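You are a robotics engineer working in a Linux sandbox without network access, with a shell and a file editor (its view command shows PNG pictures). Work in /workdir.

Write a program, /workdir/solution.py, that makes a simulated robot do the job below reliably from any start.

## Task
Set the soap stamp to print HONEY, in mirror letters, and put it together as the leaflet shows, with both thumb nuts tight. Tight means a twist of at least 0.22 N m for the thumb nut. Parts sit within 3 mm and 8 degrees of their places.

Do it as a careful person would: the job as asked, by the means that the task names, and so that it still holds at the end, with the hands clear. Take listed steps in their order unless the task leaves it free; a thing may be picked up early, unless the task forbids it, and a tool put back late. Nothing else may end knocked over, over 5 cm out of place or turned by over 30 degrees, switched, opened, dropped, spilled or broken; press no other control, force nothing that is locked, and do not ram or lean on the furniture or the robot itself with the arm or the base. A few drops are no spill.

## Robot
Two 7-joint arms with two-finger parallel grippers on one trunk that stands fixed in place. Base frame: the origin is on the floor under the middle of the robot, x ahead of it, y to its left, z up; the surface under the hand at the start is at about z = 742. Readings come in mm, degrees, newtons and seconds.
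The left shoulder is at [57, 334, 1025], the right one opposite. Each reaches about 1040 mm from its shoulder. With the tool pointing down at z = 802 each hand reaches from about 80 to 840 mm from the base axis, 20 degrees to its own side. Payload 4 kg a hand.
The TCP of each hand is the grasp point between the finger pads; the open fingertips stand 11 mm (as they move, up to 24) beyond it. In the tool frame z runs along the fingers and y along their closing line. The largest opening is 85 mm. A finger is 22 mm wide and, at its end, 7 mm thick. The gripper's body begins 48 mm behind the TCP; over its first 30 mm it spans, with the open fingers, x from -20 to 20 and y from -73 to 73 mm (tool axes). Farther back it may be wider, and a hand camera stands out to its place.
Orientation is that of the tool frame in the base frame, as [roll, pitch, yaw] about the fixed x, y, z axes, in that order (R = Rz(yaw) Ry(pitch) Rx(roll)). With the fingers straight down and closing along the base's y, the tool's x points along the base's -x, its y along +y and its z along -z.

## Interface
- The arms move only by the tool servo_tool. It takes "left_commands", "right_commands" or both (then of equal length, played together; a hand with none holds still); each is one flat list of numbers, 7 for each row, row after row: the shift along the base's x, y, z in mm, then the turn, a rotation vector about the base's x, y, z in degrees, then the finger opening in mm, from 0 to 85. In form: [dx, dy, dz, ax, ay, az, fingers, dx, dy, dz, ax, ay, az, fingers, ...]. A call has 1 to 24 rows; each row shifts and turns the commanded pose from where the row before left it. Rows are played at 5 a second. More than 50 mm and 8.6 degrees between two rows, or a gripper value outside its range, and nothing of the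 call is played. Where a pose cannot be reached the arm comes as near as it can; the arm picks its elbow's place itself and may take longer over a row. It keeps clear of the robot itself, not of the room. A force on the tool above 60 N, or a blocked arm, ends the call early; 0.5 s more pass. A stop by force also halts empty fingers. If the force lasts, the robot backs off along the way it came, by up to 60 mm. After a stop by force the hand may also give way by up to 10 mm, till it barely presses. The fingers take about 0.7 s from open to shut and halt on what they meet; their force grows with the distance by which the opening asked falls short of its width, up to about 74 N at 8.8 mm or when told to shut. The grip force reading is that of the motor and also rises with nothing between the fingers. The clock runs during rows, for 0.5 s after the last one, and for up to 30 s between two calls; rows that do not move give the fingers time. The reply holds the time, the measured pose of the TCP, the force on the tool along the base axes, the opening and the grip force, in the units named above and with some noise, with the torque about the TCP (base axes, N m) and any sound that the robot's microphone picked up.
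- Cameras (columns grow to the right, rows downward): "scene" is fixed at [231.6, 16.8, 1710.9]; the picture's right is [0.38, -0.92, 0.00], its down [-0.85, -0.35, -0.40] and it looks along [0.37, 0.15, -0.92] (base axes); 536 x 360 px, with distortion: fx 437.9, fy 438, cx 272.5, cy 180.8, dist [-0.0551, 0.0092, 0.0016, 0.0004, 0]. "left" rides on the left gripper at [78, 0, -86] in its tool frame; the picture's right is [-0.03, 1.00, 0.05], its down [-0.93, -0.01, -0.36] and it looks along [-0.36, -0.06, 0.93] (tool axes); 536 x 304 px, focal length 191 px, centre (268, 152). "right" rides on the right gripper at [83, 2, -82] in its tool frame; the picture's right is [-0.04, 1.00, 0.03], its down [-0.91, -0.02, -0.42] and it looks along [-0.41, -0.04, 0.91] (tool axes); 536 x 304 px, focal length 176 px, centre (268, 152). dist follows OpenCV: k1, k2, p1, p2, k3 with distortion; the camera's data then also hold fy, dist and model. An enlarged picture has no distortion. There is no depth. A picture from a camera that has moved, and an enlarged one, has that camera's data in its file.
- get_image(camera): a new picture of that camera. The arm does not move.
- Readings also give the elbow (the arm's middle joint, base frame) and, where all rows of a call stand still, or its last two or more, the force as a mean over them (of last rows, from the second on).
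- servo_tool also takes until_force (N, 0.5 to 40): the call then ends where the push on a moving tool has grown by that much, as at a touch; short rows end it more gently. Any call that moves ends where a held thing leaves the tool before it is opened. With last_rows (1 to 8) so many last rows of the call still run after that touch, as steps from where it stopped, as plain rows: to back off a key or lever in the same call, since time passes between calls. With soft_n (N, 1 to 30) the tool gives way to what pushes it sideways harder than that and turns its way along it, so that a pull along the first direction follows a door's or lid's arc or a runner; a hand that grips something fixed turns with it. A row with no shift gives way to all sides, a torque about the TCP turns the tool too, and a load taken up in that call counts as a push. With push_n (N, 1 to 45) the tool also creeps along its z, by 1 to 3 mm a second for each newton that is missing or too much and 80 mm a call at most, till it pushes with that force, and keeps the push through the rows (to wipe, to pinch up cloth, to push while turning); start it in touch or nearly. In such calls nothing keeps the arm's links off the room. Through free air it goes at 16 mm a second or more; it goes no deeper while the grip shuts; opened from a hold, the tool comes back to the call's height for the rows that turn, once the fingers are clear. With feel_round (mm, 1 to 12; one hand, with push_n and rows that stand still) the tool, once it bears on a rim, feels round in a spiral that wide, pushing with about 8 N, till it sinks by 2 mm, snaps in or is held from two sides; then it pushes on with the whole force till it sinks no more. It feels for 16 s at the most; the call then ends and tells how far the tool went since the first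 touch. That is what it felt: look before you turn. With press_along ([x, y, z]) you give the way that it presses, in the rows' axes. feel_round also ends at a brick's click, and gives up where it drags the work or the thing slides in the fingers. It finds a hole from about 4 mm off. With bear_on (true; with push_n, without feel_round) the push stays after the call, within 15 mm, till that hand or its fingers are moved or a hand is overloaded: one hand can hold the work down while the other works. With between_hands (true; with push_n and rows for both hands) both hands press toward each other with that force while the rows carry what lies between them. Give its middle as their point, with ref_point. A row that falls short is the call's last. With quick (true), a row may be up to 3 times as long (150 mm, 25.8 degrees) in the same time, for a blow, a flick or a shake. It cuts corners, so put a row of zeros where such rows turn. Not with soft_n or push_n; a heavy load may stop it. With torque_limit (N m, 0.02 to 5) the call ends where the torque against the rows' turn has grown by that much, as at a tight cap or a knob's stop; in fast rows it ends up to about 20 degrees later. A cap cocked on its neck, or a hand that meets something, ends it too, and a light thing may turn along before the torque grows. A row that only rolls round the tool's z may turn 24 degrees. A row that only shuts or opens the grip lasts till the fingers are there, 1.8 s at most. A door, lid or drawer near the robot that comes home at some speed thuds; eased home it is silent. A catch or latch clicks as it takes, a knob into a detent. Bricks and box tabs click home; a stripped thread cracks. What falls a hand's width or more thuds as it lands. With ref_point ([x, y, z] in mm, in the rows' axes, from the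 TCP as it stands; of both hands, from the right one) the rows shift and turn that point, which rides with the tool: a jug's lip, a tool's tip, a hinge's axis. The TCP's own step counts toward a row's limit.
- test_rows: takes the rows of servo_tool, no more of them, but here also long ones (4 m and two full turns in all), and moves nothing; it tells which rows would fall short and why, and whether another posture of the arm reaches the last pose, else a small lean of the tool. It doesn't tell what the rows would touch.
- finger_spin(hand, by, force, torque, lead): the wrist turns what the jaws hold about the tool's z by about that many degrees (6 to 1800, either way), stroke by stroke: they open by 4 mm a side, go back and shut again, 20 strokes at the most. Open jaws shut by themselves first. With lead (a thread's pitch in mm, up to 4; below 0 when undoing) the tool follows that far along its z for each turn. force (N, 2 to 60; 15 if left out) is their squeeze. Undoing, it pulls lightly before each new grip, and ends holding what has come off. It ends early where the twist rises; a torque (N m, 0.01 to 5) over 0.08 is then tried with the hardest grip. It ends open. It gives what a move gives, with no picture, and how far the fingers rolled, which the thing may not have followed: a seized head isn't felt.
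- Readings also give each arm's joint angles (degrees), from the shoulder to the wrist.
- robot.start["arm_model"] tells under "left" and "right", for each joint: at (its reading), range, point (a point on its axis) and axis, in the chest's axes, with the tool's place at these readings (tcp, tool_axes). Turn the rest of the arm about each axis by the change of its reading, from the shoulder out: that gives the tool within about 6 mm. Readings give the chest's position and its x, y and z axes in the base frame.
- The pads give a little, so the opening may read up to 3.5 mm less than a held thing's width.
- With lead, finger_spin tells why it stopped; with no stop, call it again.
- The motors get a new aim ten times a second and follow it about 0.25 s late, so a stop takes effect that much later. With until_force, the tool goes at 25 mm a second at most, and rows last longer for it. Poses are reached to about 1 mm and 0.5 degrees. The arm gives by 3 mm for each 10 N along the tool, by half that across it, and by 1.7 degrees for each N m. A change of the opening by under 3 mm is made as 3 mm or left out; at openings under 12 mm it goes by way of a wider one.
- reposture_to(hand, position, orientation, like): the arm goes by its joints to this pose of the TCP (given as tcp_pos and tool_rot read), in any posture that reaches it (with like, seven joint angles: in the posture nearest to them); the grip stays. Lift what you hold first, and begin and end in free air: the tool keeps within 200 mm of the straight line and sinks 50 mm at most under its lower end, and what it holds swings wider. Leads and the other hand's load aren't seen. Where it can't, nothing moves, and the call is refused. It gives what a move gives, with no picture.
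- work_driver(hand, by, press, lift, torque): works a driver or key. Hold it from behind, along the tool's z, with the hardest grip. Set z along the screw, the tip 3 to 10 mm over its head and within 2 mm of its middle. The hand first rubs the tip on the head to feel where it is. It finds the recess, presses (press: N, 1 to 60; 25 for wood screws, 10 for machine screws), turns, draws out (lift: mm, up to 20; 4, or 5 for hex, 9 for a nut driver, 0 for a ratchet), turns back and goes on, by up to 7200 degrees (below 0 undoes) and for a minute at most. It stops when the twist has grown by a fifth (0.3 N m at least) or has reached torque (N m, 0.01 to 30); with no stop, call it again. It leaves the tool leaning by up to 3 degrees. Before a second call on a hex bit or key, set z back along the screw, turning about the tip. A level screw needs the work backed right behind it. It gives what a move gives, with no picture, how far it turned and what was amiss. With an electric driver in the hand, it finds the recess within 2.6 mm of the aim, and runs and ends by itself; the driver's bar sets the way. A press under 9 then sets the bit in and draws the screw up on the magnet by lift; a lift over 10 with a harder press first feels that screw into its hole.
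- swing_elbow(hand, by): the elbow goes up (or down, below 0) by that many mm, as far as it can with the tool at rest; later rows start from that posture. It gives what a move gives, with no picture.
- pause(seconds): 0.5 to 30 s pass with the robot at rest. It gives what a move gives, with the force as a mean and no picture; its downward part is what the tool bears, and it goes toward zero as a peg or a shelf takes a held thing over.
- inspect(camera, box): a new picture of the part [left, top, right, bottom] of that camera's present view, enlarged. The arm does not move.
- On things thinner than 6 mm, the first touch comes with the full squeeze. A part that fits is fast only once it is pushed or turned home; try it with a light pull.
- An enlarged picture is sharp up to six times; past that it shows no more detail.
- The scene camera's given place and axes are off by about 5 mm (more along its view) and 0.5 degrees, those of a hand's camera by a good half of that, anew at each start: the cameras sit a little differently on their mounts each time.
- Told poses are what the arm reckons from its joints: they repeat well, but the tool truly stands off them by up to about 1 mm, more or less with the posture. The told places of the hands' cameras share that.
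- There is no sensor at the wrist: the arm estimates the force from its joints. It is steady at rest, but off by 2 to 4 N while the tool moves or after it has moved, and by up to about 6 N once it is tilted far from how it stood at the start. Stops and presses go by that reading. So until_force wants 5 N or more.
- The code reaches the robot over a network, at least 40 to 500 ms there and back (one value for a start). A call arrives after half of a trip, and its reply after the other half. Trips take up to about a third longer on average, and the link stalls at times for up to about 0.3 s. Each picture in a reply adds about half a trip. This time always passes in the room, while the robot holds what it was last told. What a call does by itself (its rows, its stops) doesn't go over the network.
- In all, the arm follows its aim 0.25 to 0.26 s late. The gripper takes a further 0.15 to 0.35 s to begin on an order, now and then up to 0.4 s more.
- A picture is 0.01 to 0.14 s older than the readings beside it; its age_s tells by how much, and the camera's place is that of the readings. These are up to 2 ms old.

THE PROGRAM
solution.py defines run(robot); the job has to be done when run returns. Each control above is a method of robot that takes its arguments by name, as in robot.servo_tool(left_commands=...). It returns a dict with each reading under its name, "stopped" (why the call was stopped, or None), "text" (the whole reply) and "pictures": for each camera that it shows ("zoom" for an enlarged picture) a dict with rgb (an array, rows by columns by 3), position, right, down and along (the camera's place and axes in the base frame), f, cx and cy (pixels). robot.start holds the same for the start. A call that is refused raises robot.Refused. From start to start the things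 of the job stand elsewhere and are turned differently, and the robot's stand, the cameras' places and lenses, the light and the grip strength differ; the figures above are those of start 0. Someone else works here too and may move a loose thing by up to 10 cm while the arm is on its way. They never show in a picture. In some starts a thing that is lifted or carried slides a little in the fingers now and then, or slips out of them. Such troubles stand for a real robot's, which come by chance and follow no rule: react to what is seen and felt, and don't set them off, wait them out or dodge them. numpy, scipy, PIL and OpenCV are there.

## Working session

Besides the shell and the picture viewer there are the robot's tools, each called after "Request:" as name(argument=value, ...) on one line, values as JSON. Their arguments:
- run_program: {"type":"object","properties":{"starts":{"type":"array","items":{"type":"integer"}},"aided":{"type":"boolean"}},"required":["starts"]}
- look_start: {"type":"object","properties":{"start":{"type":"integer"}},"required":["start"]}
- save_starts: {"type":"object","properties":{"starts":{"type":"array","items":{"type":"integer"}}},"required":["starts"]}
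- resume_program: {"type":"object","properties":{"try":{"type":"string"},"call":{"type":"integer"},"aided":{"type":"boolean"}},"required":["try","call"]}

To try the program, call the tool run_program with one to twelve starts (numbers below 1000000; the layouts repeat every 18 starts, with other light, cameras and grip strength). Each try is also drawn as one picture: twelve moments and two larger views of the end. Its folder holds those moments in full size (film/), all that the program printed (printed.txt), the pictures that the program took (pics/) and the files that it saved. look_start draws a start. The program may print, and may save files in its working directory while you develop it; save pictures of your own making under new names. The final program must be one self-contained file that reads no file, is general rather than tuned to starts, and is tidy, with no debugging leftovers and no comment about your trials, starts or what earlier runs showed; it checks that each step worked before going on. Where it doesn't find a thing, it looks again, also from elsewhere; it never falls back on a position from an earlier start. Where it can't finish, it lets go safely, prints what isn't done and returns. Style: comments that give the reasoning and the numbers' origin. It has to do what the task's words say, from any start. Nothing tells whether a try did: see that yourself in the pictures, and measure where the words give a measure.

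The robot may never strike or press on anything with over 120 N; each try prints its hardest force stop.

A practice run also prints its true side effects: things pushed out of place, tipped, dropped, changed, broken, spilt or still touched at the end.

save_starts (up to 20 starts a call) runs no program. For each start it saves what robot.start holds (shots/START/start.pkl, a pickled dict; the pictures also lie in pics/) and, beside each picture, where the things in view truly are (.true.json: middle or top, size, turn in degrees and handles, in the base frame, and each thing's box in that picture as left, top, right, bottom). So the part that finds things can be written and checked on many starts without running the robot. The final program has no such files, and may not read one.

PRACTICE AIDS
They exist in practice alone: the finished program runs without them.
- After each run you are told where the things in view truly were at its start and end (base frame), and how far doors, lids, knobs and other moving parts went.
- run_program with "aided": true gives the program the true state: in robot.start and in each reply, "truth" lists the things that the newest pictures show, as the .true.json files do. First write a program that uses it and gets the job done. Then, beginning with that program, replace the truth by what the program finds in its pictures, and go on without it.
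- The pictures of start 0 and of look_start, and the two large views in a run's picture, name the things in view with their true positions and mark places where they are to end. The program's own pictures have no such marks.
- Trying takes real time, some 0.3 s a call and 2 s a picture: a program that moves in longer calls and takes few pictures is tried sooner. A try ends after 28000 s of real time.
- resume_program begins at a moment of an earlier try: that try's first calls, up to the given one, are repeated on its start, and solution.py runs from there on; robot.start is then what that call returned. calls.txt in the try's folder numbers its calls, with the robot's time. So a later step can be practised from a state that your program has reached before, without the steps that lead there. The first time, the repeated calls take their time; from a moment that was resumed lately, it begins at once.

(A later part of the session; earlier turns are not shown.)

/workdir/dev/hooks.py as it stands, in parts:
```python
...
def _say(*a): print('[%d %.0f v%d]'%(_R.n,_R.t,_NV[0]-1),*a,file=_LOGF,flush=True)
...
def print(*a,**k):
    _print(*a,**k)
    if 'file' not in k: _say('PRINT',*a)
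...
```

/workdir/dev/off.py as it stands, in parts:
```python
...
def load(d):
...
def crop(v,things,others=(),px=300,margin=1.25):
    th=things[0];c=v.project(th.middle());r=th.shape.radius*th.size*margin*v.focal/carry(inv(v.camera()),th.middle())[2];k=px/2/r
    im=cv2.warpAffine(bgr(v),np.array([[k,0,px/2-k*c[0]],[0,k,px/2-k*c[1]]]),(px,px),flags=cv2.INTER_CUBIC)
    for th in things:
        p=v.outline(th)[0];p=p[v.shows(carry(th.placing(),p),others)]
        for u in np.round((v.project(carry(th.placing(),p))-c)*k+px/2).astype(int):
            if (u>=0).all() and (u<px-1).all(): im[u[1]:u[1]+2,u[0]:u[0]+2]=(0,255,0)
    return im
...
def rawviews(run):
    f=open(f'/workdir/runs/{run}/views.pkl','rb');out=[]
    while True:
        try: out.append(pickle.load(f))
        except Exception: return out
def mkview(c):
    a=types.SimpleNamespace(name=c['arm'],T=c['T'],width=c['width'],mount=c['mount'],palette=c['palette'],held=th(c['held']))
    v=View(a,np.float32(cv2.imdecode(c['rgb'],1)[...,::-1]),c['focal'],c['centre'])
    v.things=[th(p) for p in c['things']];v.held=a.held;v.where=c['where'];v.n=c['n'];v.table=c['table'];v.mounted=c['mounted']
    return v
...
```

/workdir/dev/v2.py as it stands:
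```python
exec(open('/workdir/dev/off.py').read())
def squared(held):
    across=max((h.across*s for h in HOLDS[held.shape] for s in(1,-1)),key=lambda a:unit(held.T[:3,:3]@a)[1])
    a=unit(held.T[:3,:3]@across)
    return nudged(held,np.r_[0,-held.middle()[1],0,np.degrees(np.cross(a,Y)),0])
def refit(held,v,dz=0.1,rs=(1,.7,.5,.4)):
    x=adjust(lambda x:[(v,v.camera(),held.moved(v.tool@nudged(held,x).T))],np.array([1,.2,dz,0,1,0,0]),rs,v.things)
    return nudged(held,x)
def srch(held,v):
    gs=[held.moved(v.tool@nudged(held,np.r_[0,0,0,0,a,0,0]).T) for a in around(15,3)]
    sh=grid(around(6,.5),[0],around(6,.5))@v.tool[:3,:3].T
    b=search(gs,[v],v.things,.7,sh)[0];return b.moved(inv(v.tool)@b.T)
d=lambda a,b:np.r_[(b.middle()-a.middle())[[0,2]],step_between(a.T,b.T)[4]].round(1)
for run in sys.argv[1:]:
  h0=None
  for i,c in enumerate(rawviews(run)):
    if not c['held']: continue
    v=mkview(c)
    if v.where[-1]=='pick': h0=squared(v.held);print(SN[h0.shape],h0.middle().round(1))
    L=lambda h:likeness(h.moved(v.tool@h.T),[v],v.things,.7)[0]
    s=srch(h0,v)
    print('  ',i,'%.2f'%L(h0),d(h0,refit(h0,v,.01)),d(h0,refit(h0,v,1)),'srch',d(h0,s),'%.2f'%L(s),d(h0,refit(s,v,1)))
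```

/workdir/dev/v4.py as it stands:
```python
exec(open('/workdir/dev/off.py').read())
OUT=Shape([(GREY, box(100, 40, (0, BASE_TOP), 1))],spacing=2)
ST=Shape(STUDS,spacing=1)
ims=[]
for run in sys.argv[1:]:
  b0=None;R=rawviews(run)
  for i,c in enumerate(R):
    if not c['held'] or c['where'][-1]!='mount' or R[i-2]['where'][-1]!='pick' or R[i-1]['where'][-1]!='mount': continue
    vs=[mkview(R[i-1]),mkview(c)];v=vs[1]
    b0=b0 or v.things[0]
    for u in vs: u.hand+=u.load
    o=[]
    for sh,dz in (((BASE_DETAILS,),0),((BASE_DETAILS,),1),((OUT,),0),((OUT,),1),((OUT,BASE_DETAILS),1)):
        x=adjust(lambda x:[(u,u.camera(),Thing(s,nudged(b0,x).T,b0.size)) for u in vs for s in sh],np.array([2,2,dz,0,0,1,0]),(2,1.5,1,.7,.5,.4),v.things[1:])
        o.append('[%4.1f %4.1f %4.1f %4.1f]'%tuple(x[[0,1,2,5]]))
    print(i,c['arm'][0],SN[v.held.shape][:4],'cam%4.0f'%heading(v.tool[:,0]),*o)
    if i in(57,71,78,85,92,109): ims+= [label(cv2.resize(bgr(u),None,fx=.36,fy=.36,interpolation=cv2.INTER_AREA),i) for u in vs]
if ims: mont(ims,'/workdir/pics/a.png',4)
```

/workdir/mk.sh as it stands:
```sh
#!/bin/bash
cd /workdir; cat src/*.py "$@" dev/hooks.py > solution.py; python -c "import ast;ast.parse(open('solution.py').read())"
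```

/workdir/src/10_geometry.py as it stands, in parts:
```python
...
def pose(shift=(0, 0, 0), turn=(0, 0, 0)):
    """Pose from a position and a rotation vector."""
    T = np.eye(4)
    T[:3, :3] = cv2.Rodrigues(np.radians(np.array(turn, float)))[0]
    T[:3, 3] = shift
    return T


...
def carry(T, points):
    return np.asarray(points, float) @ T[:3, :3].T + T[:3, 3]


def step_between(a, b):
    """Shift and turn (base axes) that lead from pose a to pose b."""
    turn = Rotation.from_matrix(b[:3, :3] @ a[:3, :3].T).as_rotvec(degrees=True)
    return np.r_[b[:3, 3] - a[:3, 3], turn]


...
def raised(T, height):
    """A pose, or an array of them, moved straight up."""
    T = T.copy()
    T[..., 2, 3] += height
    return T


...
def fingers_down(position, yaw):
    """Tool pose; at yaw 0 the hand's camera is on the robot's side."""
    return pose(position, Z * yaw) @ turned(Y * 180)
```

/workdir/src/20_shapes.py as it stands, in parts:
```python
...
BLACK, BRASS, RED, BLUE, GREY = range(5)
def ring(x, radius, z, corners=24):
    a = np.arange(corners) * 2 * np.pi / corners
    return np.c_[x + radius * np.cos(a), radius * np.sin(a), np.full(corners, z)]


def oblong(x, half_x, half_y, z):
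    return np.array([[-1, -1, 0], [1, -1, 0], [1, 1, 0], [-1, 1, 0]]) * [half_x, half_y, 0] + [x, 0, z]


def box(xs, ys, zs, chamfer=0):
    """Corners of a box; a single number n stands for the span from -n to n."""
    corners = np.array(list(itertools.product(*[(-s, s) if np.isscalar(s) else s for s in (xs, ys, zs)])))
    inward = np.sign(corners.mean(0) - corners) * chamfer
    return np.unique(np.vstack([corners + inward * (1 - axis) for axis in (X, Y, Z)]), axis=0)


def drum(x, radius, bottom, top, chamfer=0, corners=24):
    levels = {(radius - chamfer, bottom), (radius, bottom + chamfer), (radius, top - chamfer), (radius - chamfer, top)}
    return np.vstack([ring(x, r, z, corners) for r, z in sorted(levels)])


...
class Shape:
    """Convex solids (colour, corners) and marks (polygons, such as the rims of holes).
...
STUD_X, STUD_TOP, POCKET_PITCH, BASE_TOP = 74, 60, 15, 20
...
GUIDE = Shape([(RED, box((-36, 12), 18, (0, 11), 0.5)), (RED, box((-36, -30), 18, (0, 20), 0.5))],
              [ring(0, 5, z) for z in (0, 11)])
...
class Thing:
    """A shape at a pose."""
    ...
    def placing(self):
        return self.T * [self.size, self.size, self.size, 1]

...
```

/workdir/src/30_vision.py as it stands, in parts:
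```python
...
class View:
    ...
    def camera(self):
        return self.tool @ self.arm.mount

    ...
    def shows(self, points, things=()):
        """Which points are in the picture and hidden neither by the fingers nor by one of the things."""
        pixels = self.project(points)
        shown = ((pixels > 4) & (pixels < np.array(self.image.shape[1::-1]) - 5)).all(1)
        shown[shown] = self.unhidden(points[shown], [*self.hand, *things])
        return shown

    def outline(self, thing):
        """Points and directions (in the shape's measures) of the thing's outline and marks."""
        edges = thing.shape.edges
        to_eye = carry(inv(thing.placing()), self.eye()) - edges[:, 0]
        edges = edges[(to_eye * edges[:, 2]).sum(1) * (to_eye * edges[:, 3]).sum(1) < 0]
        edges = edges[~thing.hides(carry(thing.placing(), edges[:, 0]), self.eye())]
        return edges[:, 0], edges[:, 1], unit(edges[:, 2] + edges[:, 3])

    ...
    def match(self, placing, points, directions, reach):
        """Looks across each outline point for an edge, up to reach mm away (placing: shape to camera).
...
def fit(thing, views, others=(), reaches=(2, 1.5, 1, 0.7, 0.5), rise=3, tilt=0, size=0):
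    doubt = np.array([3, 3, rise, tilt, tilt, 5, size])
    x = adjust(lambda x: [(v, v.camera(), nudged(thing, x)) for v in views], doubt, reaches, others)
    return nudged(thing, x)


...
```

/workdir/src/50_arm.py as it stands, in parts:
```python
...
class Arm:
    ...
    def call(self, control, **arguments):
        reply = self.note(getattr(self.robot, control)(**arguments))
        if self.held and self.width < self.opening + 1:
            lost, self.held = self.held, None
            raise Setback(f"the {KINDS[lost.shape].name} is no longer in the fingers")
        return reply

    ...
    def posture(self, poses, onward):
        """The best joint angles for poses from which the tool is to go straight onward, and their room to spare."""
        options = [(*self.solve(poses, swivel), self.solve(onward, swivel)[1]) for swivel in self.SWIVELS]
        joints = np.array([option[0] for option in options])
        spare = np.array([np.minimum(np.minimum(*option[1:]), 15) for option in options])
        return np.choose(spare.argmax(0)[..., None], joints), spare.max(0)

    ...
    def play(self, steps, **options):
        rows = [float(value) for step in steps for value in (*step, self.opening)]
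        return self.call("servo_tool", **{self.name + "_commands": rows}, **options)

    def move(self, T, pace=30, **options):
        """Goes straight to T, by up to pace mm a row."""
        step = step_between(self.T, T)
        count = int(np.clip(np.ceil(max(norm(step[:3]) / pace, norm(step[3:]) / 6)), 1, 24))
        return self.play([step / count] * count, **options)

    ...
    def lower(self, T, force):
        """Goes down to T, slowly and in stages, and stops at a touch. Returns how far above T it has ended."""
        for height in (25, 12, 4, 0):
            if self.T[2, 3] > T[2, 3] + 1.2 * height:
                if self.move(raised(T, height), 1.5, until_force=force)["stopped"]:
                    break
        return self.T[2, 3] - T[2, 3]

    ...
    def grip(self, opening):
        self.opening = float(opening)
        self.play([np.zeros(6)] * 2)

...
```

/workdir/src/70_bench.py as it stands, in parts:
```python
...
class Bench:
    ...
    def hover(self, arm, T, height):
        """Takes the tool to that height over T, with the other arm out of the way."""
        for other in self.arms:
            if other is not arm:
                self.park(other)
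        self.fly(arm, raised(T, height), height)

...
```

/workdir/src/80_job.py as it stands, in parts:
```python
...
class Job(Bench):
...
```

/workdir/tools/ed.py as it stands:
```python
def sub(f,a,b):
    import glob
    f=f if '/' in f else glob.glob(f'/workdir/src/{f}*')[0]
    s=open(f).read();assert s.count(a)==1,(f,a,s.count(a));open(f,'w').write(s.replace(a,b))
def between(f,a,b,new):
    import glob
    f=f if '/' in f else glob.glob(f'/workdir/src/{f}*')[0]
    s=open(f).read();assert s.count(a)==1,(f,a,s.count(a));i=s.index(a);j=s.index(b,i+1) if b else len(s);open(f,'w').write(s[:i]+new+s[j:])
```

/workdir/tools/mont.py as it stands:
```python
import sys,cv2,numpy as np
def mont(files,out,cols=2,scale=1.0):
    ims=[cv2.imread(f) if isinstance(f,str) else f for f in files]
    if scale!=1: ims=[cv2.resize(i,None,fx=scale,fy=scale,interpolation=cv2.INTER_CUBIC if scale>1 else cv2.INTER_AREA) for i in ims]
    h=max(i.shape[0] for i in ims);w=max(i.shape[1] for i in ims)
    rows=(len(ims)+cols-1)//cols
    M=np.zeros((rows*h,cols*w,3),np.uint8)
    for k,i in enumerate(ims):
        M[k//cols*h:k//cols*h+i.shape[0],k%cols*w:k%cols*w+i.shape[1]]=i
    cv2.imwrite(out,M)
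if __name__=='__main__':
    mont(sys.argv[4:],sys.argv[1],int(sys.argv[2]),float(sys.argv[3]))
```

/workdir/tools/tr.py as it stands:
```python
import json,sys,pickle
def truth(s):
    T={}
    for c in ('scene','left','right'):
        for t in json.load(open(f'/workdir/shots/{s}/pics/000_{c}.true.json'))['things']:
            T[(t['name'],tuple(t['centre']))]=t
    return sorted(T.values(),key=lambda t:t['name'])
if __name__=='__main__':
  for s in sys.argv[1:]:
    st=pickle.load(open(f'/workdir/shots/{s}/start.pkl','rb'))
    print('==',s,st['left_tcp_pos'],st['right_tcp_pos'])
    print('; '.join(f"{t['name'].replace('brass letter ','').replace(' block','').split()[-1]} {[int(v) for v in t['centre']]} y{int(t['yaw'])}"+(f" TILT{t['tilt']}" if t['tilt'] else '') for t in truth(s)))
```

View /workdir/pics/a.png

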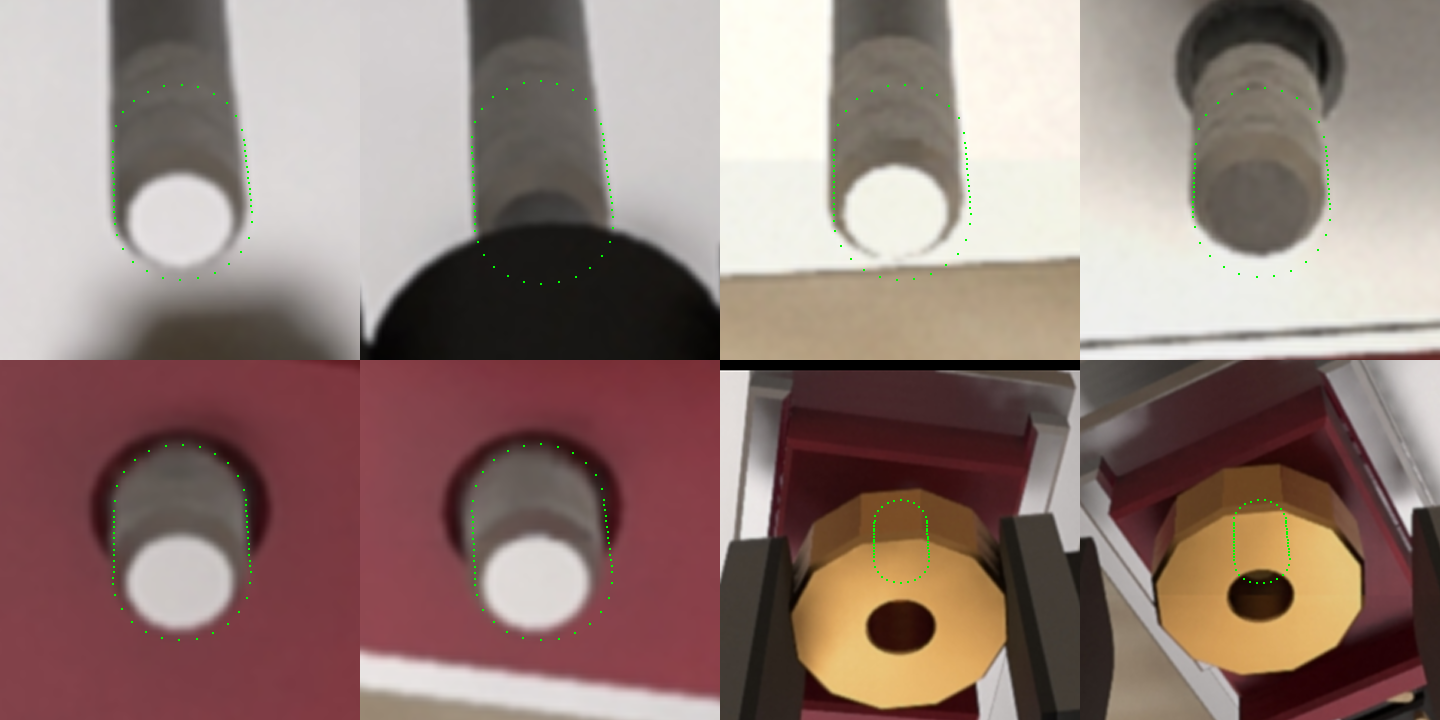

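```bash
cd /workdir && python - <<'E'
import sys;sys.path.insert(0,'/workdir/tools')
from ed import *
between('20',"STUDS = [","BLOCK = ",'''STUD_TIPS = [ring(x, 3, STUD_TOP) for x in (-STUD_X, STUD_X)]
STUDS = [(GREY, np.r_[drum(tip[:, 0].mean(), 3.9, BASE_TOP - 2, STUD_TOP - 2), tip]) for tip in STUD_TIPS]
POCKETS = [oblong(i * POCKET_PITCH, 6.25 - c, 8.25 - c, BASE_TOP - c) for i in range(-2, 3) for c in (0, 1)]
BASE = Shape([(GREY, box(100, 40, (0, BASE_TOP), 1))] + STUDS, POCKETS, 2)
BASE_DETAILS = Shape(STUDS, POCKETS + STUD_TIPS, 1.2)  # truer to fit than the outline, whose chamfer is hard to see
''')
E
cat > dev/v6.py <<'E'
exec(open('/workdir/dev/off.py').read())
R=rawviews('012_start16')
def parfit(mk,p0,t,vs,dp=1.,others=()):
    # finite-difference over shape parameters via residual cost
    def cost(p):
        u=fit(Thing(mk(*p),t.T,t.size),vs,others,reaches=(1.5,1,.7,.5));c=[]
        for v in vs:
            q,d,_=v.outline(u);m=v.shows(carry(u.placing(),q),others);P=inv(v.camera())@u.placing();a,n,px=v.match(P,q[m],d[m],.7)
            e=abs((carry(P,a)*n).sum(1));c+=list(np.minimum(e,.5))+[.5]*(m.sum()-len(e))
        return round(np.mean(c),3),round(u.T[2,3],1)
    return [(p,*map(float,cost(p))) for p in p0]
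G=lambda h:Shape([(RED, box((-36, 12), 18, (0, h), 0.5)), (RED, box((-36, -30), 18, (0, 20), 0.5))],[ring(0, 5, z) for z in (0, h)])
N=lambda h,r:Shape([(BRASS, drum(0, 15, h, 16, 0.5, corners=12)), (BRASS, drum(0, r, 0, 6))],[ring(0, 4.3, z) for z in (0, 16)])
ims=[]
for ii in((74,75,76),(81,82,83),(88,89,90),(105,106,107,108)):
    vs=[mkview(R[i]) for i in ii];t=vs[2].load[0]
    if t.shape is GUIDE: print(parfit(G,[(h,) for h in(10,11,11.5,12,12.5,13)],t,vs))
    ims+=[crop(v,[t if k<3 else v.load[0]],px=380) for k,v in enumerate(vs)][-2:]
mont(ims,'/workdir/pics/a.png',4)
s,l=pickle.load(open('/workdir/runs/012_start16/rec.pkl','rb'));prev=None
for n,name,k,r in l:
    p=np.array(r['left_tcp_pos'])
    if name=='servo_tool' and (199<=n<=214 or 253<=n<=259):
        c=np.reshape(k['left_commands'],(-1,7));print(n,len(c),'cmd',c[:,:6].sum(0).round(1),'moved',(p-prev).round(1))
    prev=p
E
python dev/v6.py; python dev/v4.py 012_start16 | tail -8 | cut -c1-64
```

```text
[((10,), 0.215, 750.7), ((11,), 0.204, 750.8), ((11.5,), 0.181, 750.9), ((12,), 0.176, 750.8), ((12.5,), 0.183, 750.9), ((13,), 0.189, 750.9)]
[((10,), 0.168, 752.5), ((11,), 0.169, 751.3), ((11.5,), 0.188, 750.9), ((12,), 0.203, 750.7), ((12.5,), 0.22, 750.3), ((13,), 0.231, 750.2)]
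199 6 cmd [ -1.3  -0.7 -66.2   0.7  -0.4  -0. ] moved [ -2.   -1.5 -66.8]
200 1 cmd [ 0.7  0.8  0.6 -0.3  0.1 -0.1] moved [1.2 1.1 1.5]
201 1 cmd [-0.5 -0.3 -0.9  0.2  0.1 -0. ] moved [-1.   0.  -1.3]
202 1 cmd [ 0.5 -0.3  0.4  0.1  0.  -0. ] moved [ 1.1 -1.2  0.9]
203 1 cmd [-0.6  0.9 -0.5 -0.4 -0.4 -0.1] moved [-0.5  1.6 -0.6]
208 1 cmd [ 0.3 -0.6 -6.8 -0.3  0.2  0.3] moved [ 0.1 -1.1 -6.9]
209 1 cmd [0.2 0.5 0.1 0.  0.1 0.3] moved [0.3 1.1 0. ]
210 1 cmd [-0.1 -0.6  0.1  0.2  0.1 -0.3] moved [ 0.3 -0.9  0.1]
211 1 cmd [-0.4  0.3 -0.  -0.4  0.  -0.3] moved [-0.2 -0.1  0.5]
212 1 cmd [-0.2  0.4 -0.5  0.2  0.1  0.3] moved [-0.2  1.4 -0.8]
213 7 cmd [ -0.   -1.  -10.3   0.2   0.1   0.2] moved [ -0.3  -1.3 -10. ]
214 3 cmd [ 0.3  0.3 -4.3 -0.3 -0.4 -0.3] moved [-0.3  0.1  0. ]
253 1 cmd [-0.1 -0.2 -7.2 -0.3  0.   1. ] moved [-0.4 -0.2 -7.5]
254 1 cmd [ 0.3  0.   0.3 -0.3  0.   0.5] moved [1.2 0.1 1. ]
255 1 cmd [-0.9 -0.1 -0.7  0.2  0.  -0. ] moved [-1.7 -0.4 -1.7]
256 1 cmd [ 0.8  0.3  1.   0.2  0.  -0. ] moved [1.4 0.  2.1]
257 1 cmd [-0.6  0.3 -1.1 -0.3  0.  -0. ] moved [-1.   0.4 -1.4]
258 7 cmd [  0.4  -0.1 -10.3   0.2   0.   -0. ] moved [  0.1   0.  -10.3]
259 3 cmd [ 0.3 -0.1 -4.   0.2 -0.2  0.1] moved [-0.1 -0.3 -0.7]
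50 l BLOC cam  22 [-0.0  0.3  0.0 -0.1] [-0.2  0.2 -0.6 -0.1] [-
57 l SPAC cam  23 [ 0.6  0.4  0.0 -0.0] [ 0.2  0.2 -0.5 -0.0] [-
64 r SPAC cam  23 [-0.2  0.0  0.0 -0.0] [-0.0  0.1  0.4 -0.0] [ 
71 r CLAM cam  22 [ 0.0  0.0  0.0  0.0] [ 0.0  0.0  0.0  0.0] [-
78 r GUID cam  23 [ 1.7  0.6  0.0  0.1] [ 0.3  0.1 -1.1  0.1] [ 
85 r GUID cam  22 [ 0.0  0.0  0.0  0.0] [ 0.0  0.0  0.0  0.0] [ 
92 l NUT cam  37 [ 1.2  0.9  0.0 -0.0] [-0.2  0.1 -0.9 -0.1] [-0
109 l NUT cam  38 [ 0.1  0.4  0.0 -0.1] [ 0.2  0.5  0.2 -0.1] [ 
```

View /workdir/pics/a.png

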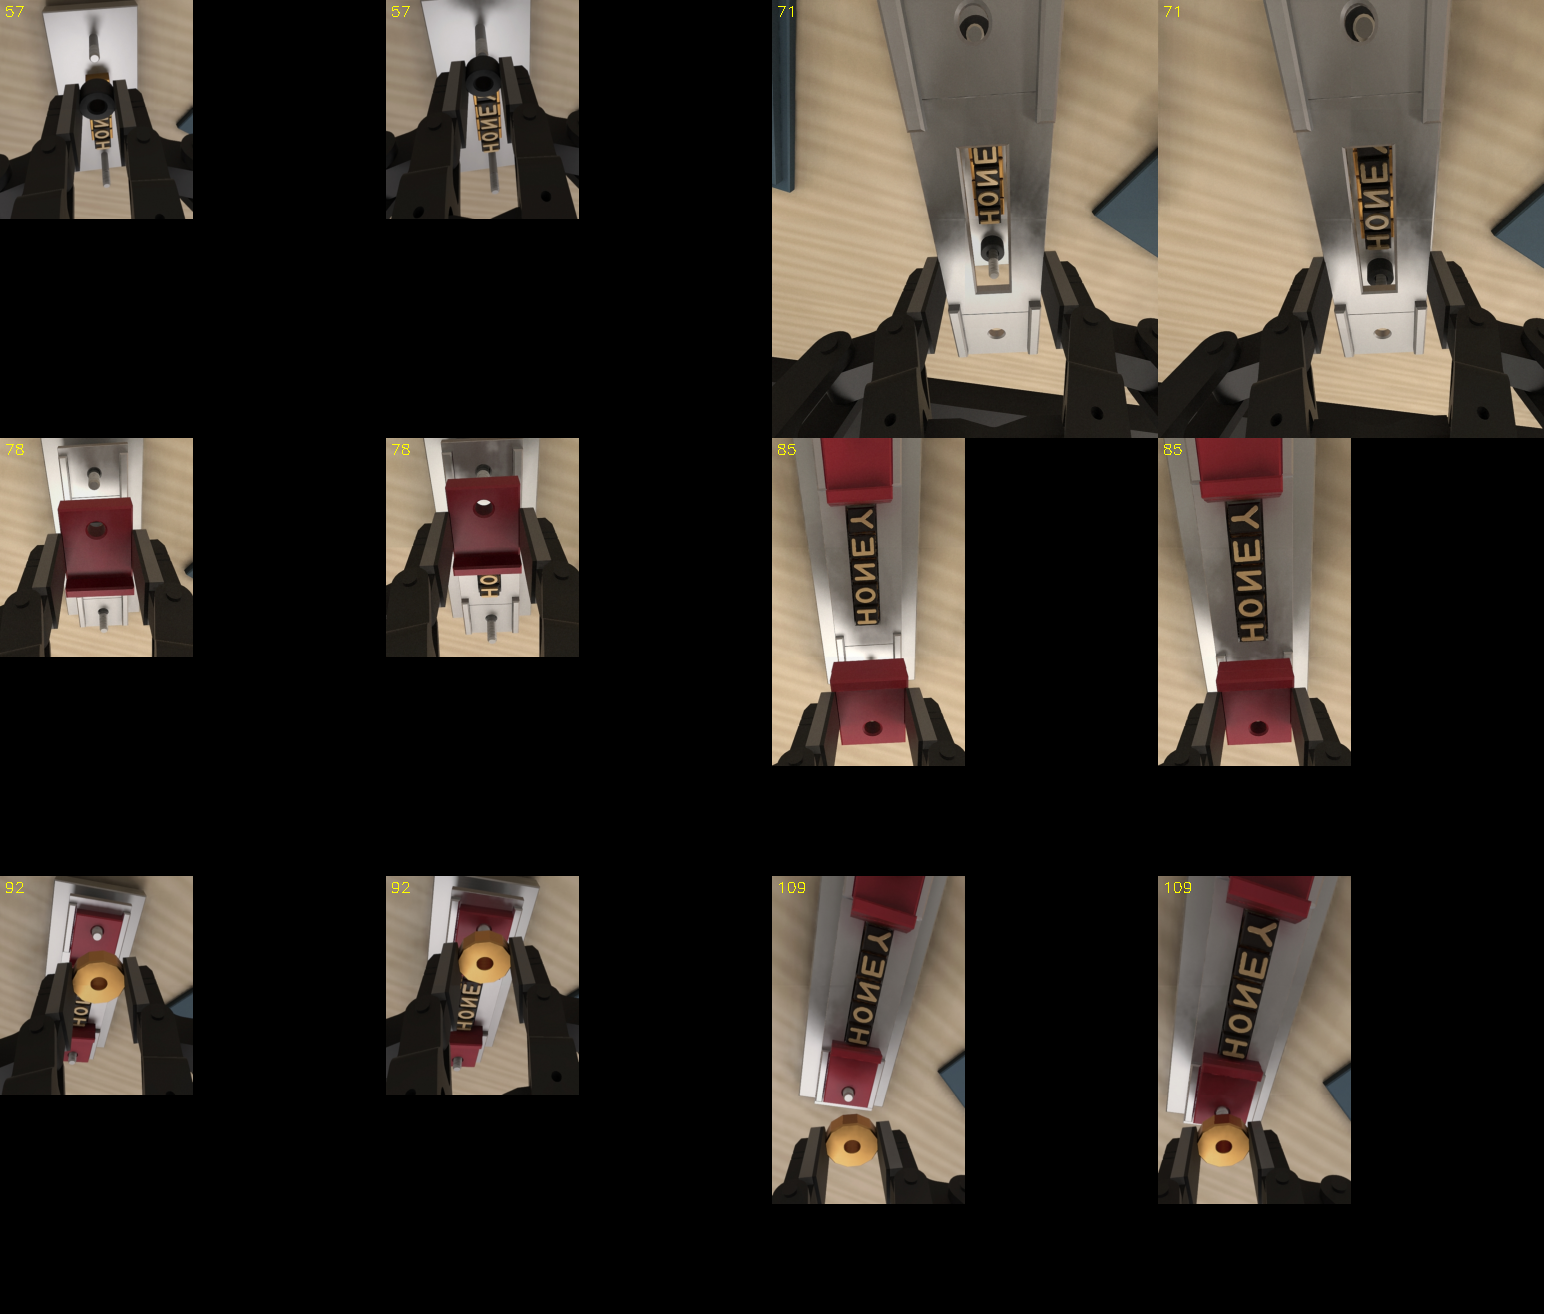

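```bash
cd /workdir
cat > dev/x_fric.py <<'E'


def run(robot):
    j=Job(robot)
    def tb():
        T=robot.get_image(camera='scene')['truth'];T=T['things'] if isinstance(T,dict) else T
        b=[t for t in T if 'base' in t['name']]
        if not b:
            T=robot.get_image(camera=arm.name)['truth'];T=T['things'] if isinstance(T,dict) else T;b=[t for t in T if 'base' in t['name']]
        return b[0]
    arm=j.arms[0];t=tb();s=t['size'][0]/200
    base=Thing(BASE,pose(np.array(t['centre'])-Z*30*s,Z*t['yaw']),s)
    opts=[(a,fingers_down(carry(base.placing(),[x,0,60])+Z*0,yaw)) for a in j.arms for x in(-74,74) for yaw in range(0,360,30)]
    arm,T=max(opts,key=lambda o:o[0].posture(raised(o[1],60),o[1])[1]-abs(o[0].posture(o[1],o[1])[0]-o[0].joints).max()/100)
    j.base=base;j.hover(arm,T,60);arm.grip(30);arm.lower(T,10);arm.grip(0)
    def rd(tag,r):
        t=tb();_say(tag,'F',arm.force,'M',r[arm.name+'_torque'],t['centre'],t['yaw'],'tool',step_between(T,arm.T).round(1))
    rd('grip',arm.call('pause',seconds=.5))
    for k in range(3): rd('turn',arm.play([np.r_[0,0,0,0,0,-1]]*4))
    for k in range(3): rd('back',arm.play([np.r_[0,0,0,0,0,1]]*4))
    for k in range(2): rd('drag',arm.play([np.r_[-2,0,0,0,0,0]]*5))
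    for k in range(2): rd('push',arm.play([np.r_[2,0,0,0,0,0]]*5))
    arm.grip(30);arm.move(raised(arm.T,60))
E
./mk.sh dev/x_fric.py
```

```text
(no output)
```

Request:
run_program(starts=[2,16,15,20,34,33], aided=true)

```text
start 2: the program ran to its end; ended at 47 s after 33 calls; force stops 0; side effects: none; picture: runs/013_start2/film.png
truly, at the start (base frame, mm): stamp base middle [552.0, 1.0, 760.0], turned 17.0 degrees; brass letter h block middle [660.0, 156.0, 748.0], turned 178.0 degrees; brass letter o block middle [739.0, 260.0, 748.0], turned -67.0 degrees; brass letter n block middle [703.0, 146.0, 748.0], turned -134.0 degrees; brass letter e block middle [586.0, 323.0, 756.0], turned -103.0 degrees; brass letter y block middle [711.0, 217.0, 748.0], turned -111.0 degrees; window clamp middle [668.0, -221.0, 756.0], turned 102.0 degrees; black spacer middle [524.0, -179.0, 746.0], turned -57.0 degrees; red bar guide middle [583.0, -153.0, 749.0], turned 107.0 degrees; black spacer middle [520.0, -225.0, 746.0], turned 32.0 degrees; red bar guide middle [584.0, -277.0, 749.0], turned -133.0 degrees; thumb nut middle [508.0, -126.0, 747.0], turned 100.0 degrees; thumb nut middle [713.0, -207.0, 742.0], turned -137.0 degrees; brass letter l block middle [573.0, 249.0, 756.0], turned 80.0 degrees; brass letter k block middle [579.0, 286.0, 756.0], turned -100.0 degrees; type board middle [618.0, 260.0, 739.0], turned -100.0 degrees
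truly, at the end (base frame, mm): stamp base middle [548.0, 1.0, 760.0], turned 18.0 degrees; brass letter h block middle [660.0, 156.0, 748.0], turned 178.0 degrees; brass letter o block middle [739.0, 260.0, 748.0], turned -67.0 degrees; brass letter n block middle [703.0, 146.0, 748.0], turned -134.0 degrees; brass letter e block middle [586.0, 323.0, 756.0], turned -103.0 degrees; brass letter y block middle [711.0, 217.0, 748.0], turned -111.0 degrees; window clamp middle [668.0, -221.0, 756.0], turned 102.0 degrees; black spacer middle [524.0, -179.0, 746.0], turned -57.0 degrees; red bar guide middle [583.0, -153.0, 749.0], turned 107.0 degrees; black spacer middle [520.0, -225.0, 746.0], turned 32.0 degrees; red bar guide middle [584.0, -277.0, 749.0], turned -133.0 degrees; thumb nut middle [508.0, -126.0, 747.0], turned 100.0 degrees; thumb nut middle [713.0, -207.0, 742.0], turned -137.0 degrees; fittings board middle [601.0, -211.0, 741.0], turned -85.0 degrees; brass letter l block middle [573.0, 249.0, 756.0], turned 80.0 degrees; type board middle [618.0, 260.0, 739.0], turned -100.0 degrees

start 16: the program ran to its end; ended at 50 s after 33 calls; force stops 0; side effects: none; picture: runs/013_start16/film.png
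truly, at the start (base frame, mm): stamp base middle [585.0, 59.0, 771.0], turned -157.0 degrees; brass letter h block middle [723.0, 330.0, 759.0], turned -175.0 degrees; brass letter o block middle [600.0, 161.0, 759.0], turned -160.0 degrees; brass letter n block middle [539.0, 185.0, 759.0], turned -129.0 degrees; brass letter e block middle [705.0, 274.0, 759.0], turned 27.0 degrees; brass letter y block middle [729.0, 206.0, 759.0], turned 20.0 degrees; window clamp middle [713.0, -178.0, 768.0], turned -106.0 degrees; black spacer middle [564.0, -120.0, 756.0], turned 5.0 degrees; red bar guide middle [655.0, -124.0, 760.0], turned 93.0 degrees; black spacer middle [537.0, -180.0, 756.0], turned 36.0 degrees; red bar guide middle [627.0, -237.0, 760.0], turned -85.0 degrees; thumb nut middle [643.0, -68.0, 758.0], turned -65.0 degrees; thumb nut middle [750.0, -191.0, 758.0], turned 20.0 degrees; brass letter l block middle [551.0, 260.0, 766.0], turned 86.0 degrees; brass letter k block middle [553.0, 298.0, 766.0], turned -94.0 degrees; fittings board middle [649.0, -178.0, 752.0], turned -105.0 degrees
truly, at the end (base frame, mm): stamp base middle [580.0, 57.0, 771.0], turned -157.0 degrees; brass letter h block middle [723.0, 330.0, 759.0], turned -175.0 degrees; brass letter o block middle [600.0, 161.0, 759.0], turned -160.0 degrees; brass letter n block middle [539.0, 185.0, 759.0], turned -129.0 degrees; brass letter e block middle [705.0, 274.0, 759.0], turned 27.0 degrees; brass letter y block middle [729.0, 206.0, 759.0], turned 20.0 degrees; window clamp middle [713.0, -178.0, 768.0], turned -106.0 degrees; black spacer middle [564.0, -120.0, 756.0], turned 5.0 degrees; red bar guide middle [655.0, -124.0, 760.0], turned 93.0 degrees; black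 spacer middle [537.0, -180.0, 756.0], turned 36.0 degrees; red bar guide middle [627.0, -237.0, 760.0], turned -85.0 degrees; thumb nut middle [643.0, -68.0, 758.0], turned -65.0 degrees; thumb nut middle [750.0, -191.0, 758.0], turned 20.0 degrees; brass letter l block middle [551.0, 260.0, 766.0], turned 86.0 degrees; fittings board middle [649.0, -178.0, 752.0], turned -105.0 degrees; type board middle [595.0, 277.0, 750.0], turned -94.0 degrees

start 15: the program ran to its end; ended at 48 s after 33 calls; force stops 0; side effects: none; picture: runs/013_start15/film.png
truly, at the start (base frame, mm): stamp base middle [541.0, 79.0, 777.0], turned 149.0 degrees; brass letter h block middle [712.0, 317.0, 764.0], turned 148.0 degrees; brass letter o block middle [720.0, 358.0, 754.0], turned -24.0 degrees; brass letter n block middle [567.0, 233.0, 764.0], turned 38.0 degrees; brass letter e block middle [675.0, 217.0, 764.0], turned 104.0 degrees; brass letter y block middle [637.0, 349.0, 772.0], turned 79.0 degrees; window clamp middle [658.0, -112.0, 773.0], turned -78.0 degrees; black spacer middle [713.0, -56.0, 754.0], turned 131.0 degrees; red bar guide middle [561.0, -90.0, 765.0], turned -115.0 degrees; black spacer middle [714.0, -132.0, 754.0], turned -8.0 degrees; red bar guide middle [580.0, -157.0, 765.0], turned -44.0 degrees; thumb nut middle [506.0, -83.0, 763.0], turned -118.0 degrees; thumb nut middle [495.0, -204.0, 763.0], turned -23.0 degrees; fittings board middle [584.0, -132.0, 757.0], turned -80.0 degrees; brass letter l block middle [552.0, 345.0, 772.0], turned 79.0 degrees; brass letter k block middle [559.0, 383.0, 772.0], turned -101.0 degrees
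truly, at the end (base frame, mm): stamp base middle [537.0, 81.0, 777.0], turned 150.0 degrees; brass letter h block middle [712.0, 317.0, 764.0], turned 148.0 degrees; brass letter o block middle [720.0, 358.0, 754.0], turned -24.0 degrees; brass letter n block middle [567.0, 233.0, 764.0], turned 38.0 degrees; brass letter e block middle [675.0, 217.0, 764.0], turned 104.0 degrees; brass letter y block middle [637.0, 349.0, 772.0], turned 79.0 degrees; window clamp middle [658.0, -112.0, 773.0], turned -78.0 degrees; black spacer middle [713.0, -56.0, 754.0], turned 131.0 degrees; red bar guide middle [561.0, -90.0, 765.0], turned -115.0 degrees; black spacer middle [714.0, -132.0, 754.0], turned -8.0 degrees; red bar guide middle [580.0, -157.0, 765.0], turned -44.0 degrees; thumb nut middle [506.0, -83.0, 763.0], turned -118.0 degrees; thumb nut middle [495.0, -204.0, 763.0], turned -23.0 degrees; brass letter l block middle [552.0, 345.0, 772.0], turned 79.0 degrees; type board middle [599.0, 356.0, 755.0], turned -101.0 degrees; brass letter k block middle [559.0, 383.0, 772.0], turned -101.0 degrees

start 20: the program ran to its end; ended at 51 s after 33 calls; force stops 0; side effects: none; picture: runs/013_start20/film.png
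truly, at the start (base frame, mm): stamp base middle [552.0, 1.0, 760.0], turned 17.0 degrees; brass letter h block middle [660.0, 156.0, 748.0], turned 178.0 degrees; brass letter o block middle [739.0, 260.0, 748.0], turned -67.0 degrees; brass letter n block middle [703.0, 146.0, 748.0], turned -134.0 degrees; brass letter e block middle [586.0, 323.0, 756.0], turned -103.0 degrees; brass letter y block middle [711.0, 217.0, 748.0], turned -111.0 degrees; window clamp middle [668.0, -221.0, 756.0], turned 102.0 degrees; black spacer middle [524.0, -179.0, 746.0], turned -57.0 degrees; red bar guide middle [583.0, -153.0, 749.0], turned 107.0 degrees; black spacer middle [520.0, -225.0, 746.0], turned 32.0 degrees; red bar guide middle [584.0, -277.0, 749.0], turned -133.0 degrees; thumb nut middle [508.0, -126.0, 747.0], turned 100.0 degrees; thumb nut middle [713.0, -207.0, 742.0], turned -137.0 degrees; fittings board middle [601.0, -211.0, 741.0], turned -85.0 degrees; brass letter l block middle [573.0, 249.0, 756.0], turned 80.0 degrees; brass letter k block middle [579.0, 286.0, 756.0], turned -100.0 degrees
truly, at the end (base frame, mm): stamp base middle [548.0, -1.0, 760.0], turned 16.0 degrees; brass letter h block middle [660.0, 156.0, 748.0], turned 178.0 degrees; brass letter o block middle [739.0, 260.0, 748.0], turned -67.0 degrees; brass letter n block middle [703.0, 146.0, 748.0], turned -134.0 degrees; brass letter e block middle [586.0, 323.0, 756.0], turned -103.0 degrees; brass letter y block middle [711.0, 217.0, 748.0], turned -111.0 degrees; window clamp middle [668.0, -221.0, 756.0], turned 102.0 degrees; black spacer middle [524.0, -179.0, 746.0], turned -57.0 degrees; red bar guide middle [583.0, -153.0, 749.0], turned 107.0 degrees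; black spacer middle [520.0, -225.0, 746.0], turned 32.0 degrees; red bar guide middle [584.0, -277.0, 749.0], turned -133.0 degrees; thumb nut middle [508.0, -126.0, 747.0], turned 100.0 degrees; thumb nut middle [713.0, -207.0, 742.0], turned -137.0 degrees; fittings board middle [601.0, -211.0, 741.0], turned -85.0 degrees; brass letter l block middle [573.0, 249.0, 756.0], turned 80.0 degrees; type board middle [618.0, 260.0, 739.0], turned -100.0 degrees

start 34: the program ran to its end; ended at 48 s after 33 calls; force stops 0; side effects: none; picture: runs/013_start34/film.png
truly, at the start (base frame, mm): stamp base middle [585.0, 59.0, 771.0], turned -157.0 degrees; brass letter h block middle [723.0, 330.0, 759.0], turned -175.0 degrees; brass letter o block middle [600.0, 161.0, 759.0], turned -160.0 degrees; brass letter n block middle [539.0, 185.0, 759.0], turned -129.0 degrees; brass letter e block middle [705.0, 274.0, 759.0], turned 27.0 degrees; brass letter y block middle [729.0, 206.0, 759.0], turned 20.0 degrees; window clamp middle [713.0, -178.0, 768.0], turned -106.0 degrees; black spacer middle [564.0, -120.0, 756.0], turned 5.0 degrees; red bar guide middle [655.0, -124.0, 760.0], turned 93.0 degrees; black spacer middle [537.0, -180.0, 756.0], turned 36.0 degrees; red bar guide middle [627.0, -237.0, 760.0], turned -85.0 degrees; thumb nut middle [643.0, -68.0, 758.0], turned -65.0 degrees; thumb nut middle [750.0, -191.0, 758.0], turned 20.0 degrees; brass letter l block middle [551.0, 260.0, 766.0], turned 86.0 degrees; brass letter k block middle [553.0, 298.0, 766.0], turned -94.0 degrees; type board middle [595.0, 277.0, 750.0], turned -94.0 degrees
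truly, at the end (base frame, mm): stamp base middle [580.0, 58.0, 771.0], turned -156.0 degrees; brass letter o block middle [600.0, 161.0, 759.0], turned -160.0 degrees; brass letter n block middle [539.0, 185.0, 759.0], turned -129.0 degrees; brass letter e block middle [705.0, 274.0, 759.0], turned 27.0 degrees; brass letter y block middle [729.0, 206.0, 759.0], turned 20.0 degrees; window clamp middle [713.0, -178.0, 768.0], turned -106.0 degrees; black spacer middle [564.0, -120.0, 756.0], turned 5.0 degrees; red bar guide middle [655.0, -124.0, 760.0], turned 93.0 degrees; black spacer middle [537.0, -180.0, 756.0], turned 36.0 degrees; red bar guide middle [627.0, -237.0, 760.0], turned -85.0 degrees; thumb nut middle [643.0, -68.0, 758.0], turned -65.0 degrees; thumb nut middle [750.0, -191.0, 758.0], turned 20.0 degrees; brass letter l block middle [551.0, 260.0, 766.0], turned 86.0 degrees; fittings board middle [649.0, -178.0, 752.0], turned -105.0 degrees; type board middle [595.0, 277.0, 750.0], turned -94.0 degrees; brass letter k block middle [553.0, 298.0, 766.0], turned -94.0 degrees

start 33: the program ran to its end; ended at 59 s after 33 calls; force stops 0; side effects: none; picture: runs/013_start33/film.png
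truly, at the start (base frame, mm): stamp base middle [541.0, 79.0, 777.0], turned 149.0 degrees; brass letter h block middle [712.0, 317.0, 764.0], turned 148.0 degrees; brass letter o block middle [721.0, 355.0, 754.0], turned -3.0 degrees; brass letter n block middle [567.0, 233.0, 764.0], turned 38.0 degrees; brass letter e block middle [675.0, 217.0, 764.0], turned 104.0 degrees; brass letter y block middle [637.0, 349.0, 772.0], turned 79.0 degrees; window clamp middle [658.0, -112.0, 773.0], turned -78.0 degrees; black spacer middle [713.0, -56.0, 754.0], turned 131.0 degrees; red bar guide middle [561.0, -90.0, 765.0], turned -115.0 degrees; black spacer middle [714.0, -132.0, 754.0], turned -8.0 degrees; red bar guide middle [580.0, -157.0, 765.0], turned -44.0 degrees; thumb nut middle [506.0, -83.0, 763.0], turned -118.0 degrees; thumb nut middle [495.0, -204.0, 763.0], turned -23.0 degrees; fittings board middle [584.0, -132.0, 757.0], turned -80.0 degrees; brass letter l block middle [552.0, 345.0, 772.0], turned 79.0 degrees; brass letter k block middle [559.0, 383.0, 772.0], turned -101.0 degrees
truly, at the end (base frame, mm): stamp base middle [537.0, 79.0, 777.0], turned 149.0 degrees; brass letter h block middle [712.0, 317.0, 764.0], turned 148.0 degrees; brass letter o block middle [721.0, 355.0, 754.0], turned -3.0 degrees; brass letter n block middle [567.0, 233.0, 764.0], turned 38.0 degrees; brass letter e block middle [675.0, 217.0, 764.0], turned 104.0 degrees; brass letter y block middle [637.0, 349.0, 772.0], turned 79.0 degrees; window clamp middle [658.0, -112.0, 773.0], turned -78.0 degrees; black spacer middle [713.0, -56.0, 754.0], turned 131.0 degrees; red bar guide middle [561.0, -90.0, 765.0], turned -115.0 degrees; black spacer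 middle [714.0, -132.0, 754.0], turned -8.0 degrees; red bar guide middle [580.0, -157.0, 765.0], turned -44.0 degrees; thumb nut middle [506.0, -83.0, 763.0], turned -118.0 degrees; thumb nut middle [495.0, -204.0, 763.0], turned -23.0 degrees; brass letter l block middle [552.0, 345.0, 772.0], turned 79.0 degrees; type board middle [599.0, 356.0, 755.0], turned -101.0 degrees; fittings board middle [584.0, -132.0, 757.0], turned -80.0 degrees
```

```bash
cd /workdir; for d in runs/013_*; do echo $d; sed -n '1,2p;4p;7p;9p;11p' $d/log.txt | cut -d']' -f2-; done
```

```text
runs/013_start15
   reply get_image {'camera': 'scene'}  | taken
   reply get_image {'camera': 'scene'}  | taken
   reply get_image {'camera': 'scene'}  | taken
 turn F [-1.2 -1.1 -0.6] M [0.18, -0.13, 0.24] [541.0, 79.0, 777.0] 149.0 tool [ 0.1  0.1  0.   0.  -0.1 -7.7]
 turn F [-0.9 -0.1  0. ] M [0.05, -0.03, 0.3] [541.0, 79.0, 777.0] 149.0 tool [  0.2   0.1   0.    0.   -0.1 -11.5]
 back F [-0.5 -0.6  0.4] M [0.16, 0.06, -0.02] [541.0, 79.0, 777.0] 149.0 tool [ 0.1  0.2  0.   0.  -0.1 -8.5]
runs/013_start16
   reply get_image {'camera': 'scene'}  | taken
   reply get_image {'camera': 'scene'}  | taken
   reply get_image {'camera': 'scene'}  | taken
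 turn F [0.8 0.2 0.3] M [-0.22, 0.06, 0.01] [585.0, 59.0, 771.0] -157.0 tool [ 0.3  0.1 -0.5 -0.1 -0.1 -7.8]
 turn F [-0.4  1.3  0.3] M [-0.39, -0.14, 0.03] [585.0, 59.0, 771.0] -157.0 tool [  0.2   0.1  -0.5  -0.   -0.2 -11.8]
 back F [-0.6 -0.1  0.8] M [-0.1, -0.04, -0.03] [585.0, 59.0, 771.0] -157.0 tool [ 0.1  0.1 -0.5 -0.  -0.2 -8.3]
runs/013_start2
   reply get_image {'camera': 'scene'}  | taken
   reply get_image {'camera': 'scene'}  | taken
   reply get_image {'camera': 'scene'}  | taken
 turn F [-0.1 -0.3  2.3] M [-0.2, 0.02, -0.1] [552.0, 1.0, 760.0] 17.0 tool [-0.4 -0.1  0.  -0.3 -0.1 -8. ]
 turn F [0.  0.4 1.6] M [-0.18, 0.04, -0.02] [552.0, 1.0, 760.0] 17.0 tool [ -0.3  -0.2   0.   -0.1  -0.  -12. ]
 back F [0.9 0.7 0.9] M [-0.15, 0.23, -0.47] [552.0, 1.0, 760.0] 17.0 tool [-0.3 -0.2  0.  -0.1 -0.2 -9. ]
runs/013_start20
   reply get_image {'camera': 'scene'}  | taken
   reply get_image {'camera': 'scene'}  | taken
   reply get_image {'camera': 'scene'}  | taken
 turn F [-1.5 -1.4  0.7] M [0.32, -0.27, 0.21] [552.0, 1.0, 760.0] 17.0 tool [ 0.2 -0.3  0.3  0.   0.  -8. ]
 turn F [-1.1 -1.8  0.3] M [0.41, 0.0, 0.23] [552.0, 1.0, 760.0] 17.0 tool [  0.2  -0.3   0.3  -0.   -0.1 -11.9]
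 back F [-0.2 -0.3  0.4] M [-0.12, -0.11, 0.06] [552.0, 1.0, 760.0] 17.0 tool [ 0.1 -0.3  0.3  0.1 -0.1 -8.7]
runs/013_start33
   reply get_image {'camera': 'scene'}  | taken
   reply get_image {'camera': 'scene'}  | taken
   reply get_image {'camera': 'scene'}  | taken
 turn F [-0.2 -0.5 -1.1] M [-0.03, 0.13, 0.3] [541.0, 79.0, 777.0] 149.0 tool [-0.1  0.5 -0.4 -0.  -0.4 -8. ]
 turn F [ 0.  -0.8  0.5] M [0.08, 0.11, -0.06] [541.0, 79.0, 777.0] 149.0 tool [  0.    0.5  -0.4   0.   -0.5 -11.8]
 back F [-0.4 -0.4 -0.4] M [0.02, 0.2, -0.03] [541.0, 79.0, 777.0] 149.0 tool [-0.1  0.5 -0.4 -0.  -0.4 -8.6]
runs/013_start34
   reply get_image {'camera': 'scene'}  | taken
   reply get_image {'camera': 'scene'}  | taken
   reply get_image {'camera': 'scene'}  | taken
 turn F [0.5 0.  0.5] M [0.22, 0.09, 0.05] [585.0, 59.0, 771.0] -157.0 tool [ 0.3 -0.2 -0.1  0.2  0.2 -7.8]
 turn F [ 0.2 -0.2  0. ] M [0.09, 0.14, 0.09] [585.0, 59.0, 771.0] -157.0 tool [  0.5  -0.4  -0.1   0.2   0.1 -12. ]
 back F [ 0.5 -0.2  1.1] M [0.09, 0.07, -0.12] [585.0, 59.0, 771.0] -157.0 tool [ 0.4 -0.3 -0.1  0.2  0.2 -8.2]
```

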